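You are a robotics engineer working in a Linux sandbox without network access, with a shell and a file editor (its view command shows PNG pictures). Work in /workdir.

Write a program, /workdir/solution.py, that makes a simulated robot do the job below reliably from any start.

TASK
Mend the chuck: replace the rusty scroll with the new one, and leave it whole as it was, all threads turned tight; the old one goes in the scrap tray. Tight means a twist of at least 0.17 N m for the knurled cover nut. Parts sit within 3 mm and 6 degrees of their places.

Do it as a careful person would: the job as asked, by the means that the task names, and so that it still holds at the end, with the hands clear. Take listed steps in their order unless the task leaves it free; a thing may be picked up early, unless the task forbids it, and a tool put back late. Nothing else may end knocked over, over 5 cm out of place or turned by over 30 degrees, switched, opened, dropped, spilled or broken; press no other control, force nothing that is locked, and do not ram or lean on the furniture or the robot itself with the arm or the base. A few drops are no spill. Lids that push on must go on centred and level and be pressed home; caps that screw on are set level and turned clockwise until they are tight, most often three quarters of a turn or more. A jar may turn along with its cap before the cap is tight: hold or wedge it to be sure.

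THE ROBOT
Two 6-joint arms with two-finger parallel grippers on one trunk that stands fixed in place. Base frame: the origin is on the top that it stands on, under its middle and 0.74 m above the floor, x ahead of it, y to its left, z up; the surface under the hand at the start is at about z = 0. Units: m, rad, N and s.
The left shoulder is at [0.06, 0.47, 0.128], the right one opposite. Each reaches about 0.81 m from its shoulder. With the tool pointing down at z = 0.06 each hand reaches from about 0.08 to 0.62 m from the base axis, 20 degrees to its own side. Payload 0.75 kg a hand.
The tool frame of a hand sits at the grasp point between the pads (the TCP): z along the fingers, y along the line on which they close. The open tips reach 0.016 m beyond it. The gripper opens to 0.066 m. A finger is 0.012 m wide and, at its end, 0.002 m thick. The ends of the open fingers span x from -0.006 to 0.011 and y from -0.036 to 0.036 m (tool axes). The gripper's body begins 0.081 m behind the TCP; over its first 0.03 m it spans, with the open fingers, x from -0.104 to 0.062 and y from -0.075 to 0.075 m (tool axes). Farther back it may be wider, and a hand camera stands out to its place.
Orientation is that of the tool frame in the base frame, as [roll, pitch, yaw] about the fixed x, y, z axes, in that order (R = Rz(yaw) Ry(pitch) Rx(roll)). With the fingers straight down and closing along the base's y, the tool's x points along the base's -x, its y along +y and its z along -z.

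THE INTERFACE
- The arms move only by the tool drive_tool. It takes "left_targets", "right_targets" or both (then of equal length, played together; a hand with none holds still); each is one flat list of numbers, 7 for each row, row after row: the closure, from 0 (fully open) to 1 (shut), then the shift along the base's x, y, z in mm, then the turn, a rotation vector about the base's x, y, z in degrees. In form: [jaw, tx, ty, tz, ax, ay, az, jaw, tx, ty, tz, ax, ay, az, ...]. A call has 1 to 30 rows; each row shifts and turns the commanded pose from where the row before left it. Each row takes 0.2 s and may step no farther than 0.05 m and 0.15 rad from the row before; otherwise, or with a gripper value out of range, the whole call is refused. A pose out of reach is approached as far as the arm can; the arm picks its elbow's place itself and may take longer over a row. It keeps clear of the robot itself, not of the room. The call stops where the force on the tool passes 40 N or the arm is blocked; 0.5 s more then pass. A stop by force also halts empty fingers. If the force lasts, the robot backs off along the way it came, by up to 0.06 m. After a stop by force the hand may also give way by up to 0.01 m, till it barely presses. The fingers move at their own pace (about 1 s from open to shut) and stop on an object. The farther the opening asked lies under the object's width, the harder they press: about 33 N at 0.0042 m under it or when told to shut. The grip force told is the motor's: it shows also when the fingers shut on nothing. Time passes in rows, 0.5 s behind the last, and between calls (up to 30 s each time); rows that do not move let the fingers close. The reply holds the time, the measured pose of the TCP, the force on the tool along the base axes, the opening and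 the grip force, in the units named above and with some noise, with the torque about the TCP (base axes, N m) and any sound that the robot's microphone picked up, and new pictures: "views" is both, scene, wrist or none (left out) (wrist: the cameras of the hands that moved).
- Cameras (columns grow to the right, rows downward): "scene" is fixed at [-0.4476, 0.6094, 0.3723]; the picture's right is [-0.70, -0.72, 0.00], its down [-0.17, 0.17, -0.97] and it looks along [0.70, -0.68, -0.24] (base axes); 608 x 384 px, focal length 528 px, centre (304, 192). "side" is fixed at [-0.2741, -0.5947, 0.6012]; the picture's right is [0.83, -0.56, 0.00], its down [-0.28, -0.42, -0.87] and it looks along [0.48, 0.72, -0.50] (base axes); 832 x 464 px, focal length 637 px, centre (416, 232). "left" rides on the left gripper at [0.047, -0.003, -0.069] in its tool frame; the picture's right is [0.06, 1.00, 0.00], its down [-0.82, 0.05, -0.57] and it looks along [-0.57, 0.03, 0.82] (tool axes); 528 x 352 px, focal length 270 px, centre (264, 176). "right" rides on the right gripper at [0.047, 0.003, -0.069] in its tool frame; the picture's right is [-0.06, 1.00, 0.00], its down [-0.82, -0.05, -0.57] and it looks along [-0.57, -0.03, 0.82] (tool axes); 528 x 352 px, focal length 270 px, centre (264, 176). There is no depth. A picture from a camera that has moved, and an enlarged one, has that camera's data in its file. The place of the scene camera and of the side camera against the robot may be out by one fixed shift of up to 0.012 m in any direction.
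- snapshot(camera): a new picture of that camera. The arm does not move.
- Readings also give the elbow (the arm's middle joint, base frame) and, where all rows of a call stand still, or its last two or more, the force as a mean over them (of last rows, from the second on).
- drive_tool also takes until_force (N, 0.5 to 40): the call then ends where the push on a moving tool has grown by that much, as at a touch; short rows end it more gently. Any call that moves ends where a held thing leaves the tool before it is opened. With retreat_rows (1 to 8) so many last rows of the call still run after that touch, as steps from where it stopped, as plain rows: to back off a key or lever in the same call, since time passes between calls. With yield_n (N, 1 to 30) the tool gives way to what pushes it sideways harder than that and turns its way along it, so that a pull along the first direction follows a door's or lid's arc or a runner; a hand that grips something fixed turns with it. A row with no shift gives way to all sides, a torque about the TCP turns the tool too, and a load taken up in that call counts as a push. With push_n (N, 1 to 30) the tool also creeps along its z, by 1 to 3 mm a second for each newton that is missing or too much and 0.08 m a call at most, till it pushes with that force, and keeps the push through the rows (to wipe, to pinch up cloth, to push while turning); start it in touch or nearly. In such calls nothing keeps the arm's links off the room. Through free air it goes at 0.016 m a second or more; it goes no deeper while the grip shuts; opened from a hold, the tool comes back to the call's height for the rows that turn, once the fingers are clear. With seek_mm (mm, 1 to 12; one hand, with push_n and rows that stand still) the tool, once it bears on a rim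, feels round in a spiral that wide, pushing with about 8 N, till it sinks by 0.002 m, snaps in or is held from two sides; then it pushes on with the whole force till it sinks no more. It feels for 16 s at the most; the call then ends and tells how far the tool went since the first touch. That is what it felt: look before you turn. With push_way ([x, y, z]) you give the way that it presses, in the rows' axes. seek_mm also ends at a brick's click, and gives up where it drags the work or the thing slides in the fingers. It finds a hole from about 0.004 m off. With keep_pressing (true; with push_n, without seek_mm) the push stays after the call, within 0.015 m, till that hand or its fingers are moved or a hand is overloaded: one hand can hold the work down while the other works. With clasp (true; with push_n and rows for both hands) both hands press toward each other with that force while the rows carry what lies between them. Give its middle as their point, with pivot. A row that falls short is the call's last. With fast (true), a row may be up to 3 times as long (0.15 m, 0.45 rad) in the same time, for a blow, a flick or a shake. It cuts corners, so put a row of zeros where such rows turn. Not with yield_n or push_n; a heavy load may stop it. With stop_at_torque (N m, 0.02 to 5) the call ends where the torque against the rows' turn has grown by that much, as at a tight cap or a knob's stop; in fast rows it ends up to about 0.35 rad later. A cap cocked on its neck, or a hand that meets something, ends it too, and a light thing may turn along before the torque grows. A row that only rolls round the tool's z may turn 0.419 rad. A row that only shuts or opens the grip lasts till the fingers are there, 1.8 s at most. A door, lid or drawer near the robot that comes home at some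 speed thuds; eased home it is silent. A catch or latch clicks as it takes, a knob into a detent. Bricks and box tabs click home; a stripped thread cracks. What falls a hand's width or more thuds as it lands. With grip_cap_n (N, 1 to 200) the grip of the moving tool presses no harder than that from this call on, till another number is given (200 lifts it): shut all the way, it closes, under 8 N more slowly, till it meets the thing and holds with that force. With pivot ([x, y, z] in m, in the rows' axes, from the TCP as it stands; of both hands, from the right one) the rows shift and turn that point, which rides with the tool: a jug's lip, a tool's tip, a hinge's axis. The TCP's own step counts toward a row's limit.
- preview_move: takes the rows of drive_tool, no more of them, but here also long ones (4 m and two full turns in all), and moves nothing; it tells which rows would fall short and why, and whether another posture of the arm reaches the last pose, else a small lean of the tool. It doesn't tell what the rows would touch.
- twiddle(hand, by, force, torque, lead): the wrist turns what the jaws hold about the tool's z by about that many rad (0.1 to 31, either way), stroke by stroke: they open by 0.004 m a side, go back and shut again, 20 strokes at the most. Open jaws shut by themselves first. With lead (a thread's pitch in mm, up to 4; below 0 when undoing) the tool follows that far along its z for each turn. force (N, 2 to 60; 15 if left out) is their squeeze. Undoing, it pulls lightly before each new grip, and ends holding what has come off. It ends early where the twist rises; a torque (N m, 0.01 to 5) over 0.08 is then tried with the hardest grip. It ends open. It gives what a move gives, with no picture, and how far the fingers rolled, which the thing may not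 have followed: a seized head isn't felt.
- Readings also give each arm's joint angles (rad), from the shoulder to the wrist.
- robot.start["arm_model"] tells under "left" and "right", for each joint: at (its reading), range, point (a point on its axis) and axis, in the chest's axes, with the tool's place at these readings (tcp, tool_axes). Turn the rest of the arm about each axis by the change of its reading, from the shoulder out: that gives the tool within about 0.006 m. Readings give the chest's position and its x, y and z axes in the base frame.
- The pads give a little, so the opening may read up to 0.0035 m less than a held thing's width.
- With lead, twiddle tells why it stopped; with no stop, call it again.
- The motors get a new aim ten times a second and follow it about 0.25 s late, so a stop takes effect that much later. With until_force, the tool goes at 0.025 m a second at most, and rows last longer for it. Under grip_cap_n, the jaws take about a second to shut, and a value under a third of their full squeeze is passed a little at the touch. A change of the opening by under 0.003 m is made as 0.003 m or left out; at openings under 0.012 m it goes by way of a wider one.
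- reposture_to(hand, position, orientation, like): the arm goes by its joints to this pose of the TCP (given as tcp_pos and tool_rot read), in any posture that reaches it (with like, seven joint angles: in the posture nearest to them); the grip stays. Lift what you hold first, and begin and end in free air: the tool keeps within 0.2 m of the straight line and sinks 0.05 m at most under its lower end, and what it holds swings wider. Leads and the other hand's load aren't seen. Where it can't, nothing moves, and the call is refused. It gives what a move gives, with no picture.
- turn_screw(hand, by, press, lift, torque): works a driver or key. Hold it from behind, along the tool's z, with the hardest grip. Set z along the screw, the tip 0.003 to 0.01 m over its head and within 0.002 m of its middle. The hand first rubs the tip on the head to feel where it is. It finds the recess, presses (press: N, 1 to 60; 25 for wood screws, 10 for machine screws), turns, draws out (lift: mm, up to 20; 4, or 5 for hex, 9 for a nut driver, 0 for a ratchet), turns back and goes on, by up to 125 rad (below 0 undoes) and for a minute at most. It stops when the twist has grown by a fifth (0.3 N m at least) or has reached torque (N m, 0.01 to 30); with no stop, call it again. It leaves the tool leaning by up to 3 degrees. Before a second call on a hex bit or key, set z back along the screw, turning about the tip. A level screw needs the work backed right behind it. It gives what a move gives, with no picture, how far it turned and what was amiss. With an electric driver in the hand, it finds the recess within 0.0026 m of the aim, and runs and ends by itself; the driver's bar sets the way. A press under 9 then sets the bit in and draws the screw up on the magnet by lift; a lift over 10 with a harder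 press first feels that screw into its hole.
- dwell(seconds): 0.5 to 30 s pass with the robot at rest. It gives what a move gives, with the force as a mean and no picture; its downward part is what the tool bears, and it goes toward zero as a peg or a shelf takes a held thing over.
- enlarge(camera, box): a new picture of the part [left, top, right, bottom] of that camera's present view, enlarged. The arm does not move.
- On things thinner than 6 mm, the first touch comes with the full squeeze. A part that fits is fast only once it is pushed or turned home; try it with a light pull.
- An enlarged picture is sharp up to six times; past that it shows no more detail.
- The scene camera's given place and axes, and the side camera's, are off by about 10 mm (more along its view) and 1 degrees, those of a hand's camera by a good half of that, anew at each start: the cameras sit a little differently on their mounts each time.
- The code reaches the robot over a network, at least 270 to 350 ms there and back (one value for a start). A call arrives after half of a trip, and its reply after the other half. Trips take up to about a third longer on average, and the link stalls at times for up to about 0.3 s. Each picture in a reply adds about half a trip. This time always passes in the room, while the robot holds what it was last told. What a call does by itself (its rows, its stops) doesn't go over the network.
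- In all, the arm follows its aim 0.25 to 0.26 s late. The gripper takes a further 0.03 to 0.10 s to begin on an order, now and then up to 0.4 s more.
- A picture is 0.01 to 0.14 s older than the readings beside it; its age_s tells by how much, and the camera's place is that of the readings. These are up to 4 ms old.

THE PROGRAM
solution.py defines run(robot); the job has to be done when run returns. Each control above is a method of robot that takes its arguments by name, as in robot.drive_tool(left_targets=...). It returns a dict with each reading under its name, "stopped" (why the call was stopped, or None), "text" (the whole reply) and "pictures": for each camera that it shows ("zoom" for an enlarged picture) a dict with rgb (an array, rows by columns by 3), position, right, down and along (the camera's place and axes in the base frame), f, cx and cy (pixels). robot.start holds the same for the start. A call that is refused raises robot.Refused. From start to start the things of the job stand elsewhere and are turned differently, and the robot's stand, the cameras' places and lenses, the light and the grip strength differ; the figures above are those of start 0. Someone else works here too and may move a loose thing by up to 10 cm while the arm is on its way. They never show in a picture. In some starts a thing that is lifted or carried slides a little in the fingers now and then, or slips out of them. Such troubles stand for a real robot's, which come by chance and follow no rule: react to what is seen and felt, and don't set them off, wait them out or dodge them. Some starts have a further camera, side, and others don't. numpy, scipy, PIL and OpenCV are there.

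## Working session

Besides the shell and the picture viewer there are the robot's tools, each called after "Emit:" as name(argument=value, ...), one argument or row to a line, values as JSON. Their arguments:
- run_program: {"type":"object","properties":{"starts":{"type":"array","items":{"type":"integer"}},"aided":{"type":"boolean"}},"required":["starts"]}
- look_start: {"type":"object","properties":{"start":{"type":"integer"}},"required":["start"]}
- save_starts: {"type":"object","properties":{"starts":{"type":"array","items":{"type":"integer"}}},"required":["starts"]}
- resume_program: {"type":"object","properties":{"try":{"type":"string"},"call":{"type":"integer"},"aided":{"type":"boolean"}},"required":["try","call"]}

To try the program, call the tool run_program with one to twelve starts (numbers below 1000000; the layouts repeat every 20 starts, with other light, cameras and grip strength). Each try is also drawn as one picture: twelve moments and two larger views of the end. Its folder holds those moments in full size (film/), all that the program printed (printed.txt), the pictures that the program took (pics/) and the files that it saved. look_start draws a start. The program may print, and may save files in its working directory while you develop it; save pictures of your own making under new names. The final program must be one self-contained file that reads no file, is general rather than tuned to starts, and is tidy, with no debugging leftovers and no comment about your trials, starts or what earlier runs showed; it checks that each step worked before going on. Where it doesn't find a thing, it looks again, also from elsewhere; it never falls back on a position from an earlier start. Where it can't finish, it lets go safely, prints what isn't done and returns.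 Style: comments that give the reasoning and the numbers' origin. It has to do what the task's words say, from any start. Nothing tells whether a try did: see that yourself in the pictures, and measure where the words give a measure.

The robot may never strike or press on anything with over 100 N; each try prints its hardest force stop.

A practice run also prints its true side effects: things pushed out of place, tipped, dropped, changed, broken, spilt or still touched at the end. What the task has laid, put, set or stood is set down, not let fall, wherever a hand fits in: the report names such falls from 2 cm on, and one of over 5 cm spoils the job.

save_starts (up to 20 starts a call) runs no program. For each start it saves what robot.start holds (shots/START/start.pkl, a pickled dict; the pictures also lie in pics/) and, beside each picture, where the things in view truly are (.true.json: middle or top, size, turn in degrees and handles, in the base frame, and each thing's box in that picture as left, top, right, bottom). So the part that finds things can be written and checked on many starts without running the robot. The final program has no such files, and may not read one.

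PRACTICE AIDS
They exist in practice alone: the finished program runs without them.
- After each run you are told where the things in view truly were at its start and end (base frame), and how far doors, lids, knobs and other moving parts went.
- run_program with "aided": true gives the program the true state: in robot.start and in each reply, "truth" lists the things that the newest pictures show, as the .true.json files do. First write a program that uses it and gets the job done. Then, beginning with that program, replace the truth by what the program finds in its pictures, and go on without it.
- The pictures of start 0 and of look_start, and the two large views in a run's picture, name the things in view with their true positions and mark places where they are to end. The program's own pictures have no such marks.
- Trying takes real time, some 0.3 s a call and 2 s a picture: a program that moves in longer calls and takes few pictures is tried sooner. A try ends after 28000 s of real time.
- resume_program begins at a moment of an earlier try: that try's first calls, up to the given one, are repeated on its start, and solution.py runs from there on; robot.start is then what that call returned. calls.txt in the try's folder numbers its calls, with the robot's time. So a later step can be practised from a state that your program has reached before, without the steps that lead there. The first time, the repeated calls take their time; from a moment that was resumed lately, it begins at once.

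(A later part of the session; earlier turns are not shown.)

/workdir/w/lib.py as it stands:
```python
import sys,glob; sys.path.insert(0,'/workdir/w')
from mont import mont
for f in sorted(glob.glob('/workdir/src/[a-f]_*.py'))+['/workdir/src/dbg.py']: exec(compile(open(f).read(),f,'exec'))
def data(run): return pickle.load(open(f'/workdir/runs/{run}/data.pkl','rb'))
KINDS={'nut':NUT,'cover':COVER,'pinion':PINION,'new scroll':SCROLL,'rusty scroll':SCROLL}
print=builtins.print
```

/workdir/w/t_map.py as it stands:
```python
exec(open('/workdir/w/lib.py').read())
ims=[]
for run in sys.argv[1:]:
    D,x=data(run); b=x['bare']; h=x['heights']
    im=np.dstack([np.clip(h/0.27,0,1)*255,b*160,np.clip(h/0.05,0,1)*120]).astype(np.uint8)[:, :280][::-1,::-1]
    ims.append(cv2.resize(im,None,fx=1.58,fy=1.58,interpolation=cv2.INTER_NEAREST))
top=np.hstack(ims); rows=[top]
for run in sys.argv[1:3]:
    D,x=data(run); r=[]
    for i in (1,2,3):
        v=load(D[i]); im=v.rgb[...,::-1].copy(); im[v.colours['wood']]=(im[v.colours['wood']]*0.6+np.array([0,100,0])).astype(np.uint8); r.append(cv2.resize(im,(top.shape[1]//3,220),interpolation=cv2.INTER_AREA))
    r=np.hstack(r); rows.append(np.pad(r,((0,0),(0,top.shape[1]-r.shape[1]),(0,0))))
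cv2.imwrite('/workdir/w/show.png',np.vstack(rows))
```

```bash
cd /workdir && cp solution_052.py solution.py; grep -v -E "stroke|touch|sight_fingers|add_sighting" runs/055_start826/log.txt | cut -c1-150 | tail -32; python3 w/t_map.py 055_start826 055_start828 055_start836
```

```text
   35 #18  sight_chuck FAIL pic3 s0.00/0
   55 #24  sight_chuck FAIL pic6 s0.00/0
   86 #37  inspect new scroll ok pic12 s0.88/172 [185.5 -253.2 -0.1 y-0 t0.3] true [ 197 -258   16] y-77 t0 d[-0.5  0.6 -0.3]
   86 #37  errors [ 2.5  0.6 -0.4 -1.   1.5  2.1] [ 5.7  2.1 -7.3  0.2 -0.  -0.2] [-0.4  0.2  0.9] [150.2 -46.7 0.0 y2 t0.0]
   86 #37  == 1 find the scrap tray cp call 37
  106 #49  balance left [0.94 0.93 0.87]
  132 #60  find_tray [168.0 236.0 0.0 y2 t0.0] true [200 230  16] y-90 t0
  137 #61  errors [-1.   0.8 -0.3 -4.7  1.  -0.1] [  0.   -1.8 -13.    0.5   0.2  -0.6] [-39.8  -5.    1.2] [150.2 -46.7 0.0 y2 t0.0]
  137 #61  == 2 take off the first nut cp call 61
  301 #159    INJECT first nut at r56 seat1 fall13
  308 #166    measure_held pic20 s0.71/75 rel [ 2.7 -0.1 19.9] -0.1 [176.1 4.8 121.4 y2 t0.4] true [198   1 131] y19 t1
  308 #166  free_spot [296.0 -88.0 0.0 y-146 t0.0]
  315 #168   measure_held pic21 s0.63/75 rel [ 3.5 -0.  19.3] -1.6 [294.8 -87.4 31.8 y-145 t2.0] true [313 -96  41] y-128 t1
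  340 #190   release strain [ 0. 16.  0.  5. -3. -1.] relax [0.1 0.1 0.1] open [ 1.4  1.  -0.7]
  340 #190  == 3 take off the second nut cp call 190
  501 #285    measure_held pic22 s0.71/76 rel [ 1.2 -0.1 18.8] 0.9 [94.8 -48.4 124.0 y2 t1.0] true [115 -50 132] y19 t0
  501 #285  free_spot [40.0 -152.0 0.0 y69 t0.1]
  514 #288   measure_held pic23 s0.71/76 rel [ 1.  -0.1 18.8] 1.6 [41.2 -150.1 27.2 y69 t0.5] true [  58 -149   35] y86 t1
  529 #301   release strain [-0.  9.  4.  6.  0. -2.] relax [0. 0. 0.] open [0.1 1.4 0.1]
  529 #301  == 4 take off the third nut cp call 301
  692 #396    measure_held pic24 s0.74/76 rel [ 1.1 -0.1 18.8] -0.1 [179.5 -94.5 121.9 y2 t0.3] true [198 -99 130] y20 t0
  692 #396  free_spot [240.0 -168.0 0.0 y-27 t0.2]
  697 #398   measure_held pic25 s0.73/75 rel [ 1.7 -0.  18.2] -0.7 [240.8 -165.4 27.9 y-27 t1.5] true [ 256 -173   36] y-9 t1
  712 #411   release strain [ 1. 13.  0. -2. -1.  6.] relax [0.1 0.  0.1] open [ 0.9  1.2 -0.5]
  712 #411  == 5 take off the cover cp call 411
  737 #428    measure_held pic26 s0.91/152 rel [ 3.7 -0.  23.7] -0.1 [150.7 -48.5 125.1 y2 t0.2] true [171 -51 138] y-90 t0
  737 #428  free_spot [48.0 -256.0 0.2 y33 t0.1]
  744 #430   measure_held pic27 s0.89/152 rel [ 3.7 -0.  23.7] -0.1 [47.4 -253.0 35.9 y33 t1.1] true [  60 -252   47] y-59 t1
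  746 #432    INJECT cover at r232 seat232 fall14
  753 #437   descend FAIL e[-0.2  2.2  4.4  0.4  0.1 -0.3] F[-3.  -6.1 23.2]
  755 #438  set_down FAIL
  755 #438  GIVEUP in 5 take off the cover : there is no room to put the cover down
```

View /workdir/w/show.png

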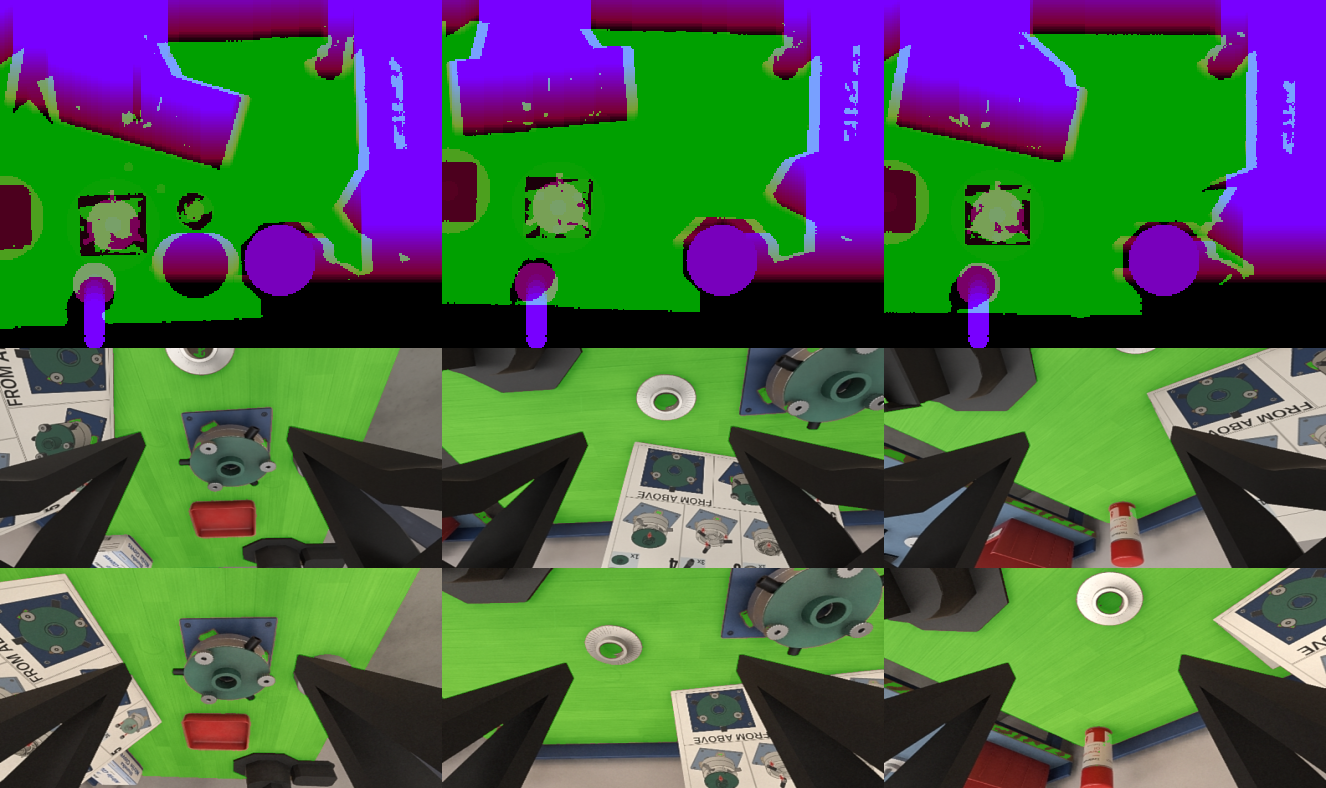

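```bash
cd /workdir && f(){ grep -v -E "stroke|touch|sight_fingers|add_sighting|release" runs/055_start$1/log.txt | cut -c1-140; }; echo 823; f 823 | sed -n '/== 8/,$p' | tail -14; echo 830; f 830 | sed -n '/== 17/,$p' | head -16; f 830 | tail -5; echo 832; f 832 | sed -n '/== 16/,$p' | tail -12
```

```text
823
 1118 #661  == 8 take off the third pinion cp call 661
 1140 #676    INJECT third pinion at r56 seat1 fall41
 1144 #679  The third pinion slipped out of the fingers; looking for it.
 1161 #692  pick FAIL w0.0000 g26
 1167 #697   inspect third pinion FAIL pic43 s0.33/90 [143.1 -48.3 77.0 y61 t0.0] true [ 184 -109    9] y50 t93 d
 1218 #714   inspect third pinion ok pic48 s0.93/90 [185.8 -107.9 8.5 y-50 t3.2] true [ 184 -109    9] y50 t93 d[-0.1 -1.5 -0.7]
 1224 #719   descend FAIL e[ 1.3  0.3  6.9  0.6 -0.2 -0. ] F[-1.9 -9.8 16.2]
 1224 #719  pick FAIL w0.0348 g0
 1239 #725   inspect third pinion FAIL pic49 s0.33/3 [185.8 -107.9 8.5 y-50 t3.2] true [ 184 -109    9] y50 t93 d
 1272 #738   inspect third pinion FAIL pic53 s0.12/32 [186.0 -107.0 9.2 y-50 t3.1] true [ 184 -109    9] y50 t93 d
 1324 #755   inspect third pinion FAIL pic58 s0.14/42 [182.2 -98.0 9.2 y-52 t3.4] true [ 184 -109    9] y50 t93 d
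 1343 #761   inspect third pinion FAIL pic60 s0.15/33 [183.6 -104.8 9.2 y-50 t3.4] true [ 184 -109    9] y50 t93 d
 1352 #764  GIVEUP in 8 take off the third pinion : the third pinion is not in sight
830
 2284 #1317  == 17 screw on and tighten the third nut cp call 1317
 2290 #1320   inspect third nut FAIL pic101 s0.35/158 [143.4 -151.6 0.0 y-71 t0.0] true [114   0 100] y-137 t0 d
 2321 #1327   inspect third nut FAIL pic103 s0.43/111 [247.7 169.0 6.5 y-90 t56.1] true [198  48 100] y145 t0 d
 2342 #1334   inspect third nut FAIL pic105 s0.57/161 [132.0 103.3 6.5 y-81 t56.0] true [198  48 100] y145 t0 d
 2378 #1342   inspect third nut FAIL pic107 s0.56/57 [51.0 46.5 6.5 y-142 t55.9] true [114   0 100] y-137 t0 d
 2409 #1350   inspect third nut FAIL pic109 s0.53/169 [260.2 -81.0 11.7 y-154 t89.8] true [198  48 100] y145 t0 d
 2454 #1361   inspect third nut FAIL pic112 s0.17/6 [195.1 -497.8 11.8 y152 t89.9] true [ 174 -481   12] y-125 t90 d
 2481 #1368   inspect third nut FAIL pic114 s0.51/160 [225.0 159.5 6.5 y-82 t56.1] true [198  48 100] y145 t0 d
 2491 #1371   inspect third nut FAIL pic115 s0.38/155 [106.6 92.8 6.5 y-52 t55.9] true [114   0 100] y-137 t0 d
 2500 #1374   inspect third nut FAIL pic116 s0.45/165 [277.9 42.8 6.6 y86 t56.6] true [198  48 100] y145 t0 d
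 2534 #1381   inspect third nut ok pic118 s0.68/136 [177.8 -492.5 12.2 y-103 t91.4] true [ 174 -481   12] y-125 t90 d[-1.5  2.8  5.7]
 2549 #1392   descend FAIL e[ 3.3 -1.9 81.7  0.9 -1.4 -6.8] F[ 0.  -0.2  1.9]
 2549 #1392  pick FAIL w0.0418 g0
 2557 #1397   inspect third nut ok pic119 s0.69/161 [180.0 -490.3 12.3 y-102 t90.9] true [ 174 -481   12] y-125 t90 d[2.2 2.2 0.1]
 2573 #1408   descend FAIL e[-1.1 -0.2 81.6 -0.2 -0.6 -2.9] F[0.4 1.3 0.8]
 2573 #1408  pick FAIL w0.0418 g0
 3349 #1731   inspect third nut FAIL pic163 s0.82/78 [174.8 -480.9 11.1 y-37 t89.2] true [ 174 -481   12] y-125 t90 d
 3384 #1741   inspect third nut ok pic166 s0.86/152 [175.0 -480.9 10.0 y-38 t88.5] true [ 174 -481   12] y-125 t90 d[ 0.4  2.3 -1.8]
 3408 #1755   descend FAIL e[ 1.5 -1.  81.1 -0.5 -1.   0.4] F[ 0.5 -0.4  4.2]
 3408 #1755  pick FAIL w0.0418 g0
 3411 #1757  GIVEUP in 17 screw on and tighten the third nut : the third nut would not go to its place
832
 1778 #1025    measure_held pic74 s0.81/77 rel [ 0.   0.1 18.4] 1.4 [31.2 -225.3 22.8 y-86 t1.1] true [  43 -224   30] y-60 t0
 1778 #1025    INJECT second nut at r52 seat8 fall34
 1788 #1027    HEARD thud
 1791 #1029  The second nut slipped out of the fingers; looking for it.
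 1815 #1037   inspect second nut FAIL pic76 s0.67/43 [48.1 -100.7 98.0 y2 t0.0] true [148 -52 100] y-20 t0 d
 1848 #1044   inspect second nut FAIL pic78 s0.42/90 [206.3 -24.1 6.5 y-122 t56.1] true [148 -52 100] y-20 t0 d
 1869 #1049   inspect second nut FAIL pic79 s0.32/132 [95.4 -172.9 6.7 y-28 t57.4] true [ 185 -235    8] y-5 t0 d
 1927 #1062   inspect second nut FAIL pic83 s0.60/160 [248.9 -318.4 6.5 y116 t56.1] true [ 185 -235    8] y-5 t0 d
 1959 #1068   inspect second nut FAIL pic85 s0.33/148 [178.4 -70.2 6.5 y93 t56.2] true [148 -52 100] y-20 t0 d
 1974 #1071   inspect second nut FAIL pic86 s0.40/130 [105.7 25.3 6.5 y-28 t56.1] true [148 -52 100] y-20 t0 d
 2046 #1087   inspect second nut FAIL pic91 s0.35/122 [66.6 21.8 6.5 y-4 t56.1] true [148 -52 100] y-20 t0 d
 2059 #1090  GIVEUP in 16 screw on and tighten the second nut : the second nut is not in sight
```

```bash
cd /workdir && md5sum solution.py solution_052.py && cat src/[a-f]_*.py | md5sum && wc -l src/*.py && ls
```

```text
5898478fa096dd546949e7d786327181  solution.py
5898478fa096dd546949e7d786327181  solution_052.py
5898478fa096dd546949e7d786327181  -
  104 src/a_geom.py
  215 src/b_vision.py
  217 src/c_shapes.py
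  359 src/d_arm.py
  130 src/dbg.py
   62 src/e_table.py
  821 src/f_job.py
 1908 total
__pycache__
mk.sh
old
pics
runs
shots
solution.py
solution_041.py
solution_047.py
solution_052.py
src
src_029
src_037
src_038
src_039
src_040
src_043
src_044
src_046
src_052
start0
w
```

```bash
cd /workdir && cat src/f_job.py
```

```text
# --------------------------------------------------------------------------------------------------------- The job

HIGH = 0.3          # at this height the fingertips pass over everything on the table
TALL = 0.18         # a way that needs more than this crosses something taller than the chuck
NEAREST = 0.19      # nearer to its shoulder than this, a hand would meet its own arm
MOST_LEAN = 0.63    # leant further, the camera or the gripper's body would come down on the table
STROKE = 5.6        # of the last joint's full turn, this much is used on a nut

# Places (x, y, yaw in degrees) from which the right camera covers its half of the table. They overlap, so that what
# the fingers hide in one view shows in another, and they differ in posture, as the calibration needs.
LOOKOUTS = np.array([(0.17, -0.2, 90), (0.14, -0.25, 0), (0.22, -0.33, -40), (0.3, -0.42, 110), (0.22, -0.25, 190),
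                     (0.32, -0.56, 20)]) * (1, 1, np.pi / 180)
FINGER_VIEWS = (OPEN, 0.04, 0.02)


class Job:
    def __init__(self, robot):
        self.right, self.left = Hand(robot, 'right'), Hand(robot, 'left')
        self.table = Table()
        self.chuck = None       # its pose
        self.tray = None        # its pose, give or take a quarter turn
        self.barred = []        # grasps on the way to which a hand met something
        # The seats are given in the chuck's frame here, and moved once the chuck has been found.
        ordinals = ('first', 'second', 'third')
        self.nuts = [Part(f'{nth} nut', NUT, 'grey', upright(s + UP * LID)) for nth, s in zip(ordinals, STUDS)]
        self.cover = Part('cover', COVER, 'green', upright(UP * 0.088))
        self.pinions = [Part(f'{nth} pinion', PINION, 'black', upright(0.056 * level(a) + UP * 0.077, a + np.pi))
                        for nth, a in zip(ordinals, SLOT_ANGLES)]
        self.old = Part('rusty scroll', SCROLL, 'rust', upright(UP * 0.0555))
        self.new = Part('new scroll', SCROLL, 'steel', upright(UP * 0.0555))
        self.parts = [*self.nuts, self.cover, *self.pinions, self.old, self.new]

    def steps(self):
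        """The whole job, in its order, as (description, action)."""
        def each(verb, parts, deliver):
            return [(f'{verb} the {p.name}', functools.partial(self.carry, self.right, p, deliver)) for p in parts]
        return [('find the chuck and the new scroll', self.survey),
                ('find the scrap tray', self.survey_left),
                *each('take off', [*self.nuts, self.cover, *self.pinions], self.park),
                ('put the rusty scroll in the scrap tray', self.scrap),
                *each('fit', [self.new, *self.pinions, self.cover], self.insert),
                *each('screw on and tighten', self.nuts, self.screw_on)]

    # Keeping clear. The arms know nothing of the room, so every low move is laid over a height map.

    def heights(self, without=None):
        """The height map. The robot's own are the mast at the origin, which leans back, and the arms' feet."""
        things = [((0, 0), 0.055, 0.11), (self.right.shoulder, 0.09, 0.2), (self.left.shoulder, 0.09, 0.2)]
        things += [((-0.39 * (z - 0.11), 0), 0.025, z + 0.02) for z in np.arange(0.11, 0.5, 0.04)]
        things += [(self.chuck[:3, 3], 0.118, 0.004), (self.chuck[:3, 3], 0.066, RIM)]      # its site and body
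        things += [(stud, 0.004, STUD_TOP) for stud in apply(self.chuck, STUDS)]
        if self.tray is not None:
            things.append((self.tray[:3, 3], 0.108, 0.032))
        things += [disc for p in self.parts if p.pose is not None and p is not without for disc in p.discs()]
        plate = (abs(apply(inv(self.chuck), self.table.cells)[..., :2]) < PLATE).all(2)
        return np.maximum(self.table.heights(things), plate * 0.011)        # as high as its bolts' heads

    def way(self, hand, target):
        """Poses that lead to the target, or as low over it as is clear. The way is kept low, as a part may slip out:
        it rises only where something stands, and draws in toward the shoulder to get round what is tall."""
        studs = self.table.disc(self.chuck[:3, 3], 0.066) * STUD_TOP        # too thin to be met one by one
        heights = ndimage.maximum_filter(np.maximum(self.heights(hand.load), studs), 7)     # 12 mm to spare
        points = hand_points(hand.width)
        if hand.load:
            points = np.vstack([points, apply(hand.held, hand.load.kind.hull)])

        def clear(T):       # as its joints reverse, an arm sags by up to 10 mm, and by 17 mm when stretched to 0.58 m
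            spare = np.interp(norm(T[:2, 3] - hand.shoulder[:2]), (0.48, 0.58), (0.016, 0.027))
            return T[2, 3] + max(0, self.table.intrusion(heights, T, points).max() + spare)
        corners = [hand.tool] + [hand.tool_at(q) for q in hand.path_to([target], 0.015)]
        if hand.load and hand.load.kind is PINION:
            corners = self.round_chuck(corners, hand.held)
        low = min(hand.tool[2, 3], target[2, 3])
        for T in corners[1:-1]:
            reach, outward = norm(T[:2, 3] - hand.shoulder[:2]), level(hand.outward(T[:3, 3]))
            for r in np.arange(max(reach, NEAREST), NEAREST - 0.005, -0.01):
                T[:3, 3] = hand.shoulder + r * outward + UP * low
                if clear(T) < max(TALL, low + 0.001):
                    break
        poses = corners[:1]
        for A, B in zip(corners, corners[1:]):
            n = math.ceil(norm(gap(A, B)[:2]) / 0.02 + 1e-6)
            poses += [nudged(A, gap(A, B) * k / n) for k in range(1, n + 1)]
        # Rise once and sink once, and always rise before moving on.
        need = np.array([clear(T) for T in poses])
        need[1:-1] = ndimage.maximum_filter1d(need, 3)[1:-1]
        need = np.minimum(np.maximum.accumulate(need), np.maximum.accumulate(need[::-1])[::-1])
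        way = []
        for i, T in enumerate(poses):
            for z in (need[i], need[i:i + 2].max()):
                pose = shifted(T, UP * (z - T[2, 3]))
                if not way or norm(gap(way[-1], pose)) > 0.001:
                    way.append(pose)
        return way

    def round_chuck(self, poses, held):
        """Bend a way that crosses the open chuck round its front: no finger gets at a pinion that falls inside."""
        c = self.chuck[:3, 3]
        places = np.array([(T @ held)[:3, 3] for T in poses]) * [1, 1, 0]
        if norm(places - c, axis=1).min() > 0.05:       # the cavity's radius is 0.048
            return poses
        ends = [math.atan2(*(p - c)[1::-1]) for p in places[[0, -1]]]
        corners = np.array([places[0], *(c + 0.08 * level(a) for a in np.linspace(*ends, 12)), places[-1]])
        along = np.r_[0, np.cumsum(norm(np.diff(corners, axis=0), axis=1))]
        bent = np.transpose([np.interp(np.linspace(0, along[-1], len(poses)), along, x) for x in corners.T])
        return [shifted(T, by) for T, by in zip(poses, bent - places)]

    def travel(self, hand, target):
        """Go the way to the target, leaning where it is too high to reach. After a stop, try once more, higher."""
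        way = []
        for T in self.way(hand, target):
            leant = hand.within_reach(T) if T[2, 3] > 0.12 else None
            way.append(T if leant is None else leant)
        for _ in range(2):
            stopped = hand.move(*way, rest=1)
            if norm(gap(hand.tool, way[-1])[:3]) < 0.02:
                return
            way = way[int(np.argmin([norm(gap(hand.tool, T)) for T in way])):]
            if stopped:
                hand.rise(0.03)
                way = [shifted(T, UP * 0.03) for T in way[:-1]] + way[-1:]
        raise GiveUp(f'the {hand.side} arm is held up on its way')

    @staticmethod
    def go_high(hand, x, y, yaw):
        """Go straight up and then to a place above everything; False if that is out of reach."""
        T = hand.within_reach(downward([x, y, HIGH], yaw))
        if T is None:
            return False
        first = hand.within_reach(shifted(hand.tool, UP * max(0, HIGH - 0.01 - hand.tool[2, 3])))
        hand.move(*([] if first is None else [first]), T, step=0.03, rest=2)
        return True

    def withdraw(self, hand):
        """Take the hand up in front of its own shoulder, out of the other's way."""
        x, y, _ = hand.shoulder
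        self.go_high(hand, x + 0.2, y * 0.8, 0)

    # Finding the chuck and the tray

    def survey(self):
        """Find the chuck, calibrate the right arm by it, map the table and find the new scroll."""
        hand = self.right
        self.withdraw(self.left)
        self.go_high(hand, *LOOKOUTS[0])
        hand.balance()
        shots = [self.sight(hand) for place in LOOKOUTS if self.go_high(hand, *place)]
        if self.chuck is None:
            raise GiveUp('the chuck is not in sight')
        # The first sighting was rough, and the arm's foot has taken up its error. Hand that back to the chuck.
        self.chuck[:2, 3] -= hand.errors[12:14]
        hand.errors[12:14] = 0
        views = [(0, 0.22, 0), (70, 0.21, 0), (150, 0.21, 0), (90, 0.19, -12), (110, 0.17, 0)]
        shots += self.sight_closely(hand, views)
        for part in self.parts:
            part.seat = self.chuck @ part.seat
            part.pose = None if part is self.new else part.seat
        for shot in shots:
            shot.T = hand.tool_at(shot.q) @ hand.mount
            self.table.note(shot)
        if not any(self.follow_up(hand, self.new, shot) for shot in shots):
            self.find(hand, self.new)

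    def survey_left(self):
        """Calibrate the left arm by the chuck while that is still closed, and find the tray."""
        hand, c = self.left, self.chuck[:3, 3]
        self.withdraw(self.right)
        for width in FINGER_VIEWS:
            hand.sight_fingers(width)
        yaw = hand.outward(c)
        self.go_high(hand, *(c - 0.18 * level(yaw))[:2], yaw)
        hand.balance()
        self.sight(hand)
        yaw = math.degrees(yaw)
        self.sight_closely(hand, [(yaw, 0.22, 0), (yaw + 70, 0.21, 0), (yaw - 60, 0.2, 0), (yaw, 0.17, 0)])
        self.find_tray()
        self.withdraw(hand)

    def sight(self, hand):
        """Calibrate from where the hand stands, by its fingers if they are still wanted and by the closed chuck."""
        if len(hand.finger_sightings) < len(FINGER_VIEWS):
            hand.sight_fingers(FINGER_VIEWS[len(hand.finger_sightings)])
        shot = hand.look()
        self.sight_chuck(hand, shot, closed_chuck)
        return shot

    def sight_closely(self, hand, views):
        """Sight the chuck in postures like those of the work, given as yaw, height and lean (angles in degrees)."""
        c, shots = self.chuck[:3, 3], []
        for yaw, z, lean in views:
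            yaw = math.radians(yaw)
            T = hand.within_reach(downward(c - 0.03 * level(yaw) + UP * z, yaw, math.radians(lean)), c + UP * LID)
            if T is not None:
                hand.move(shifted(T, UP * max(0, hand.tool[2, 3] - T[2, 3]) / 2), T, step=0.03, rest=2)
                shots.append(self.sight(hand))
        if len(hand.sightings) < 3 or not hand.finger_sightings:
            raise GiveUp(f'the {hand.side} camera does not make out the chuck and the fingers')
        return shots

    def sight_chuck(self, hand, shot, shape):
        """Look for the chuck in the shot and, if it is there, calibrate the arm by it. Till the arm is known it is
        sought at every green spot; the leaflet's drawings of it fail the fit, or do not stand on the table."""
        if len(hand.sightings) > 1:
            priors = [self.chuck]
        else:
            yaws = np.radians(np.arange(0, 360, 15)) if self.chuck is None else [heading(self.chuck)]
            priors = [upright(p, yaw) for p in self.table.blobs(shot, 'green', LID, *COVER.blob)[:4] for yaw in yaws]
        if not priors:
            return
        spread = np.array([0.02] * 3 + [0.08] * 3)      # an uncalibrated camera is some 5 degrees off
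        rough = max((Fit(shot, shape, T, spread, COARSE) for T in priors), key=lambda f: f.hits)
        fit = best_fit(shot, shape, rough.T, spread / 2, COARSE)
        if fit.score >= 0.7 and fit.points >= 150 and tilt(fit.T) < 0.25 and abs(fit.T[2, 3]) < 0.06:
            if self.chuck is None:
                self.chuck = upright(fit.T[:3, 3] * [1, 1, 0], heading(fit.T))
            hand.add_sighting(shot, fit, self.chuck)

    def find_tray(self):
        """Look for the red tray, 0.15 m square, over the left half of the table. It counts once it has been
        seen from right above; the camera looks back under the hand, so the TCP stands 0.08 m short of it."""
        hand, c = self.left, self.chuck[:3, 3]
        places = [] if self.tray is None else [(*self.tray[:2, 3], hand.outward(c))]
        places += [(c[0], c[1] + 0.3, -np.pi / 2), (c[0], c[1] + 0.2, 0), (0.3, 0.3, np.pi / 2), (0.3, 0.45, 0)]
        for x, y, yaw in places:
            for _ in range(2):
                if not self.go_high(hand, *(np.array([x, y, 0]) - 0.08 * level(yaw))[:2], yaw):
                    break
                shot = hand.look()
                self.table.note(shot)
                found = self.table.blobs(shot, 'red', 0.024, 0.07, 0.085)
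                if not found:
                    break
                if norm(found[0][:2] - (x, y)) < 0.04:
                    # Taken as complex numbers, the points of a square have fourth powers that tell its turn.
                    red = self.table.flatten(shot, 'red', 0.024)[0] & self.table.disc(found[0], 0.115)
                    points = (self.table.cells[red] - found[0]) @ [1, 1j, 0]
                    self.tray = upright(found[0], np.angle(-(points ** 4).sum()) / 4)
                    return
                x, y = found[0][:2]
        raise GiveUp('the scrap tray is not in sight')

    # Finding and measuring the parts. A loose part is never taken on trust: it may have rolled or been moved.

    def find(self, hand, part):
        """Measure where the part is: at its last known place, else near it, else anywhere on the hand's half."""
        views = []
        if part.pose is not None:
            if self.inspect(hand, part, part.pose):
                return
            p, yaw = part.pose[:3, 3], heading(hand.tool) + np.pi
            views = [(*(p - 0.08 * level(yaw + a))[:2], yaw + a) for a in (0, 2.1, -2.1)]
        mirror = 1 if hand is self.right else -1
        for place in [*views, *LOOKOUTS * (1, mirror, mirror)]:
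            hand.set_jaws(OPEN)
            if self.go_high(hand, *place):
                shot = hand.look()
                self.table.note(shot)
                if self.follow_up(hand, part, shot):
                    return
        if part.kind is not PINION or norm(part.pose[:3, 3] - part.seat[:3, 3]) > 0.06:
            raise GiveUp(f'the {part.name} is not in sight')
        part.pose = part.seat       # dark on dark, it may have dropped into its slot unseen; the grip will tell

    def follow_up(self, hand, part, shot):
< truncated lines 267-513 >
...t just a little, so that it settles between the fingers."""
        part = hand.load
        hand.relax()
        part.pose = hand.tool @ hand.held
        hand.set_jaws(hand.width + 0.005)
        hand.drive([STILL] * 4)
        self.let_go(hand, part)

    def set_down(self, hand, rest):
        """Lower the part to this pose till it bears, and let go; False if it met something over 6 mm too early."""
        self.travel(hand, shifted(rest @ inv(hand.held), UP * 0.025))
        self.measure_held(hand)
        T = rest @ inv(hand.held)
        if hand.descend(shifted(T, UP * 0.008)):
            hand.touch(T, 0.009)
            if hand.tool[2, 3] < T[2, 3] + 0.006:
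                self.release(hand)
                return True
        hand.rise(0.03)
        return False

    @staticmethod
    def resting(hand, p, yaw):
        """The pose in which to put the load down at p: as it should lie, or as near to that as the hand can lean."""
        lean = np.clip(-hand.skew - hand.load.kind.pitch, -MOST_LEAN, MOST_LEAN)
        return hand.load.standing(p, (downward(p, yaw, lean) @ hand.held)[:3, :3])

    def free_spot(self, hand, part):
        """The nearest pose on bare table with a low way to it and room for the hand, also to take the part again."""
        k, table, now = part.kind, self.table, hand.tool
        heights = self.heights(part)
        bare = ndimage.binary_closing(table.bare, iterations=2) & (heights < 0.02)
        bare &= ~table.disc(self.chuck[:3, 3], 0.11)
        for other in self.parts:
            if other is not part and other.pose is not None:
                bare &= ~table.disc(other.pose[:3, 3], other.kind.radius)
        room = ndimage.distance_transform_edt(bare) * table.CELL
        arm = table.cells - hand.shoulder
        reach, inward = norm(arm, axis=2), -np.sign(hand.shoulder[1]) * arm[..., 1]
        heights = ndimage.maximum_filter(heights, 7)
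        points = hand_points(k.opening)
        points = points[points[:, 2] < -0.02]       # the tips have their room from the margin

        def rests(p):
            for roll in sorted(np.arange(-2.5, 2.6, 0.5), key=lambda roll: abs(roll - hand.q[5])):
                yield self.resting(hand, p, hand.outward(p) - roll)

        def fits(rest):
            put = rest @ inv(hand.held)
            take = rest @ part.grasp(0) if k is PINION else downward(rest[:3, 3] + k.grip, heading(put) + np.pi)
            return all(table.intrusion(heights, T, points).max() < -0.005 and hand.reaches(T) for T in (put, take))

        # First ask for an open finger's room all round and an easy posture; on a crowded table, for less.
        wishes = ((0.028, 0.21, 0.03, TALL), (0.024, NEAREST, -0.03, TALL), (0.016, 0.17, -0.03, 0.25))
        for margin, nearest, rear, highest in wishes:
            good = (room > k.radius + margin) & (reach > nearest) & (reach < 0.45)
            good &= (table.cells[..., 0] > rear) & (arm[..., 0] > -inward)
            spots = table.cells[::2, ::2][good[::2, ::2]]
            for p in spots[np.argsort(norm(spots - now[:3, 3], axis=1))]:
                rest = next(filter(fits, rests(p)), None) if good[table.index(p)] else None
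                if rest is None:
                    continue
                way = self.way(hand, shifted(rest @ inv(hand.held), UP * 0.025))
                if all(T[2, 3] < highest for T in way if norm(T[:2, 3] - now[:2, 3]) > 0.1):
                    return rest
                good &= ~table.disc(p, 0.025)
        raise GiveUp(f'there is no room to put the {part.name} down')

    def park(self, hand, part):
        rest = self.free_spot(hand, part)
        if not self.set_down(hand, rest):
            self.table.bare &= ~self.table.disc(rest[:3, 3], part.kind.radius + 0.02)
            return False
        part.pose = part.lying(part.pose[:3, 3] * [1, 1, 0], heading(part.pose))
        return True

    def scrap(self):
        self.withdraw(self.right)
        self.find_tray()
        place = self.tray
        self.carry(self.left, self.old, self.put_in_tray)
        try:
            if self.old.has_fallen:
                self.return_tray(self.left, place)
        except GiveUp as reason:        # the chuck is still worth mending
            print(f'Not done: make sure that the scrap tray is at its place, as {reason}.')
        self.withdraw(self.left)

    def put_in_tray(self, hand, part):
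        """Set the part down on the tray's floor. If it meets a wall, or no red shows all round it afterwards
        (in shadow that looks like rust), the tray has been moved: look for it again."""
        floor = self.tray[:3, 3] + UP * 0.004
        if self.set_down(hand, self.resting(hand, floor, hand.outward(floor))):
            shot, p = hand.look(), part.pose[:3, 3]
            (red, seen), (dull_red, _) = (self.table.flatten(shot, colour, 0.01) for colour in ('red', 'rust'))
            around = seen & self.table.disc(p, 0.064) & ~self.table.disc(p, 0.054)
            if (red | dull_red)[around].sum() > 0.8 * around.sum():
                return True
        elif not self.park(hand, part):
            return False
        self.find_tray()
        return False

    def return_tray(self, hand, place):
        """Drag the tray back till it is well within the 5 cm and 30 degrees that the task allows. It is pinched
        by the top 12 mm of a wall, at first of the one that faces its place, so that it trails the hand."""
        for attempt in range(5):
            self.find_tray()
            p, angle = self.tray[:3, 3], wrap(4 * twist(self.tray, place)) / 4
            shift = place[:3, 3] - p
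            if norm(shift) < 0.03 and abs(angle) < 0.3:
                return
            walls = sorted(heading(self.tray) + np.arange(4) * np.pi / 2, key=lambda a: -level(a) @ shift)
            wall = walls[attempt // 2]
            yaw = min(wall + np.pi / 2, wall - np.pi / 2, key=lambda a: abs(wrap(a - hand.outward(p))))
            T = downward(p + 0.073 * level(wall) + UP * 0.036, yaw)
            goal = downward(p + shift + 0.073 * level(wall + angle) + UP * 0.038, yaw + angle)
            if hand.reaches(T) and hand.reaches(goal):
                hand.set_jaws(0.026)
                self.travel(hand, shifted(T, UP * 0.03))
                if hand.descend(T):
                    hand.set_jaws(0)
                    hand.move(goal, step=0.005, rest=2)
                    hand.relax()
                hand.set_jaws(0.02)
                hand.rise(0.035)
                hand.set_jaws(OPEN)
        raise GiveUp('it could not be dragged back')

    # Building in

    @staticmethod
    def home(hand):
        """The tool's pose that puts the load on its seat. A round part is turned to suit the wrist."""
        part = hand.load
        seat = part.seat
        if part.kind in (SCROLL, NUT):
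            yaw = hand.outward(seat[:3, 3]) + (STROKE / 2 if part.kind is NUT else 0)
            seat = upright(seat[:3, 3], yaw - heading(hand.tool) - np.pi + heading(hand.tool @ hand.held))
        elif part.kind is COVER:
            ways = (spun(seat, a) for a in SLOT_ANGLES)
            seat = next((T for T in ways if hand.reaches(T @ inv(hand.held))), seat)
        return shifted(seat, UP * part.kind.landing) @ inv(hand.held)

    def enter(self, hand, part):
        """Put the held part into its seat (a nut: on its thread) and keep hold; False if it stays high."""
        k = part.kind
        self.travel(hand, shifted(self.home(hand), UP * (k.clear + 0.02)))
        self.measure_held(hand)
        T = self.home(hand)
        inward = part.seat[:3, 0] * (k is PINION)
        above = shifted(T, UP * (k.clear + 0.004) + 0.002 * inward)
        if hand.descend(above):
            hand.settle(above, 0.0005)
            if k is PINION:
                # The head is wider than the slot. It goes down 2 mm clear of the wall and is then drawn out
                # against that, which fixes its place along the shaft. Should it catch on the rim, it tips in the
                # fingers with too little force to be felt, so it is measured anew.
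                hand.touch(shifted(T, UP * 0.004 + 0.002 * inward))
                if hand.tool[2, 3] < T[2, 3] + 0.008:
                    hand.settle(shifted(T, UP * 0.002 - 0.0025 * inward), tries=2)
                    hand.touch(depth=0.012)
                self.measure_held(hand)
            else:
                hand.touch(T, 0.006)
                if hand.tool[2, 3] > T[2, 3] + (0.0007 if k is NUT else 0.002):
                    # It bears on an edge, or has slid in the fingers: feel round for the way in and measure anew.
                    hand.drive([STILL] * 10, push_n=6 if k is NUT else 10, seek_mm=3 if k is NUT else 4)
                    hand.touch(depth=hand.tool[2, 3] - T[2, 3] + 0.006)
                    self.measure_held(hand)
            T = self.home(hand)
            miss = gap(T, hand.tool)
            if norm(miss[:2]) < 0.004 and miss[2] < (0.003 if k is PINION else 0.0022) and norm(miss[3:]) < 0.15:
                return True
        hand.move(shifted(T, UP * (k.clear + 0.012)), step=0.005)
        return False

    def insert(self, hand, part):
        if not self.enter(hand, part):
            return False
        self.release(hand)
        return self.seated(hand, part)

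    # The nuts. The wrist turns them stroke by stroke. Between the strokes the fingers go up over the nut, as there is
    # no room to swing them past the cover's hub, and they come down on the stud's axis again.

    def regrip(self, nut, height, roll):
        """Let go of the nut, which stands so high over its seat, turn the wrist to this angle and grip it again."""
        hand = self.right

        def pose(above):
            return downward(nut.seat[:3, 3] + UP * (height + NUT.grip[2] + above), heading(hand.tool) + np.pi)
        for _ in range(3):
            hand.set_jaws(NUT.opening)
            hand.move(pose(0.003), pose(0.026))
            hand.roll(roll - hand.q[5])
            if hand.descend(pose(0)):
                hand.set_jaws(0)
                if hand.holds(nut):
                    return True
        return False

    def stroke(self, nut, turned, angle, **options):
        """Grip the nut, which stands so many rad off its seat, and turn it; gives the new count and if it stopped."""
        hand = self.right
        if not self.regrip(nut, np.clip(turned * PITCH, 0, THREAD), -math.copysign(STROKE / 2, angle)):
            return turned, False
        before = hand.q[5]
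        stopped = hand.roll(angle, **options)
        return turned - (hand.q[5] - before), stopped

    @staticmethod
    def holds_down(hand):
        """Pull lightly: a nut that is on its thread holds the hand down, a loose one comes along."""
        T = hand.tool
        for z in (0.004, 0.007, 0.01):
            hand.move(shifted(T, UP * z))
            if hand.force[2] < PULL:
                break
        return hand.tool[2, 3] < T[2, 3] + 0.003

    def unscrew(self, nut):
        """Turn the nut till it is off its thread, and keep hold of it. A tight one is first broken loose slowly.
        From its seat the turns are counted; a nut that was found on its stud is tried after each stroke."""
        hand = self.right
        turned = np.clip(nut.pose[2, 3] - nut.seat[2, 3] - 0.003, 0, THREAD - 0.002) / PITCH
        tight = turned == 0
        for _ in range(16):
            if tight:
                turned, tight = self.stroke(nut, 0, -0.5, step=0.1)[0], False
            else:
                turned, tight = self.stroke(nut, turned, -STROKE, stop_at_torque=0.15)
            if not hand.holds(nut):
                return
            z = hand.tool[2, 3]
            counted_off = turned * PITCH > THREAD + 0.0001 and not tight
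            if counted_off if nut.built_in else not self.holds_down(hand):
                nut.pose = shifted(nut.seat, UP * (THREAD + hand.tool[2, 3] - z))
                return
        raise GiveUp(f'the {nut.name} does not come off')

    def screw_on(self, hand, nut):
        """Start the nut with one stroke, make sure that it has taken the thread, run it down and tighten it."""
        if not self.enter(hand, nut):
            return False
        before = hand.q[5]
        hand.roll(STROKE / 2 - before, stop_at_torque=0.12)
        if not self.holds_down(hand):
            return False
        hand.load, nut.pose = None, nut.seat.copy()
        drag = self.run_down(nut, THREAD / PITCH - (hand.q[5] - before))
        tight = drag is not None and self.tighten(nut, drag)
        self.let_go(hand, nut)
        return tight and self.seated(hand, nut)

    def run_down(self, nut, turned):
        """Turn the nut till it bears, slowly in the last stroke. Gives the torque that the wrist's own friction
        reads on a free nut, or None if the nut did not stop within half a turn of its seat."""
        hand, drags = self.right, []
        for _ in range(11):
            step = 0.38 if turned > STROKE + 1 else 0.13
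            turned, stopped = self.stroke(nut, turned, STROKE, step=step, stop_at_torque=0.12)
            if not hand.holds(nut):
                break
            if not stopped:
                drags.append(hand.torque[2])
            elif turned < np.pi and drags:
                return np.median(drags)
        return None

    def tighten(self, nut, drag):
        """Turn on in small steps till the pads slide on the knurl, which is at 0.2 to 0.35 N m. The second highest
        reading counts, against noise, and up to three new grips aim at half as much again as is asked."""
        hand, twists, reached = self.right, [], 0
        for _ in range(4):
            if reached > 1.5 * TIGHT or not self.regrip(nut, 0, 0):
                break
            for _ in range(9):
                hand.roll(0.05)
                twists.append(hand.torque[2] - drag)
            reached = sorted(twists)[-2]
        return reached > TIGHT

    def leave(self):
        """Put down whatever is still held, on a free spot or else straight down, and take both hands away."""
        for hand in (self.right, self.left):
            with contextlib.suppress(GiveUp, Slipped):
                if hand.load:
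                    self.park(hand, hand.load)
            with contextlib.suppress(Slipped):
                if hand.load:
                    hand.touch(depth=hand.tool[2, 3])
            if hand.closure == 1:
                hand.set_jaws(min(OPEN, hand.width + 0.016))
            self.withdraw(hand)


def run(robot):
    job = Job(robot)
    steps = job.steps()
    try:
        while steps:
            steps[0][1]()
            steps.pop(0)
        print('The chuck is whole again with the new scroll, and the rusty one is in the scrap tray.')
    except (GiveUp, robot.Refused) as reason:
        print(f'Stopped: {reason}. Not done:', '; '.join(description for description, _ in steps))
    with contextlib.suppress(robot.Refused):
        job.leave()
```

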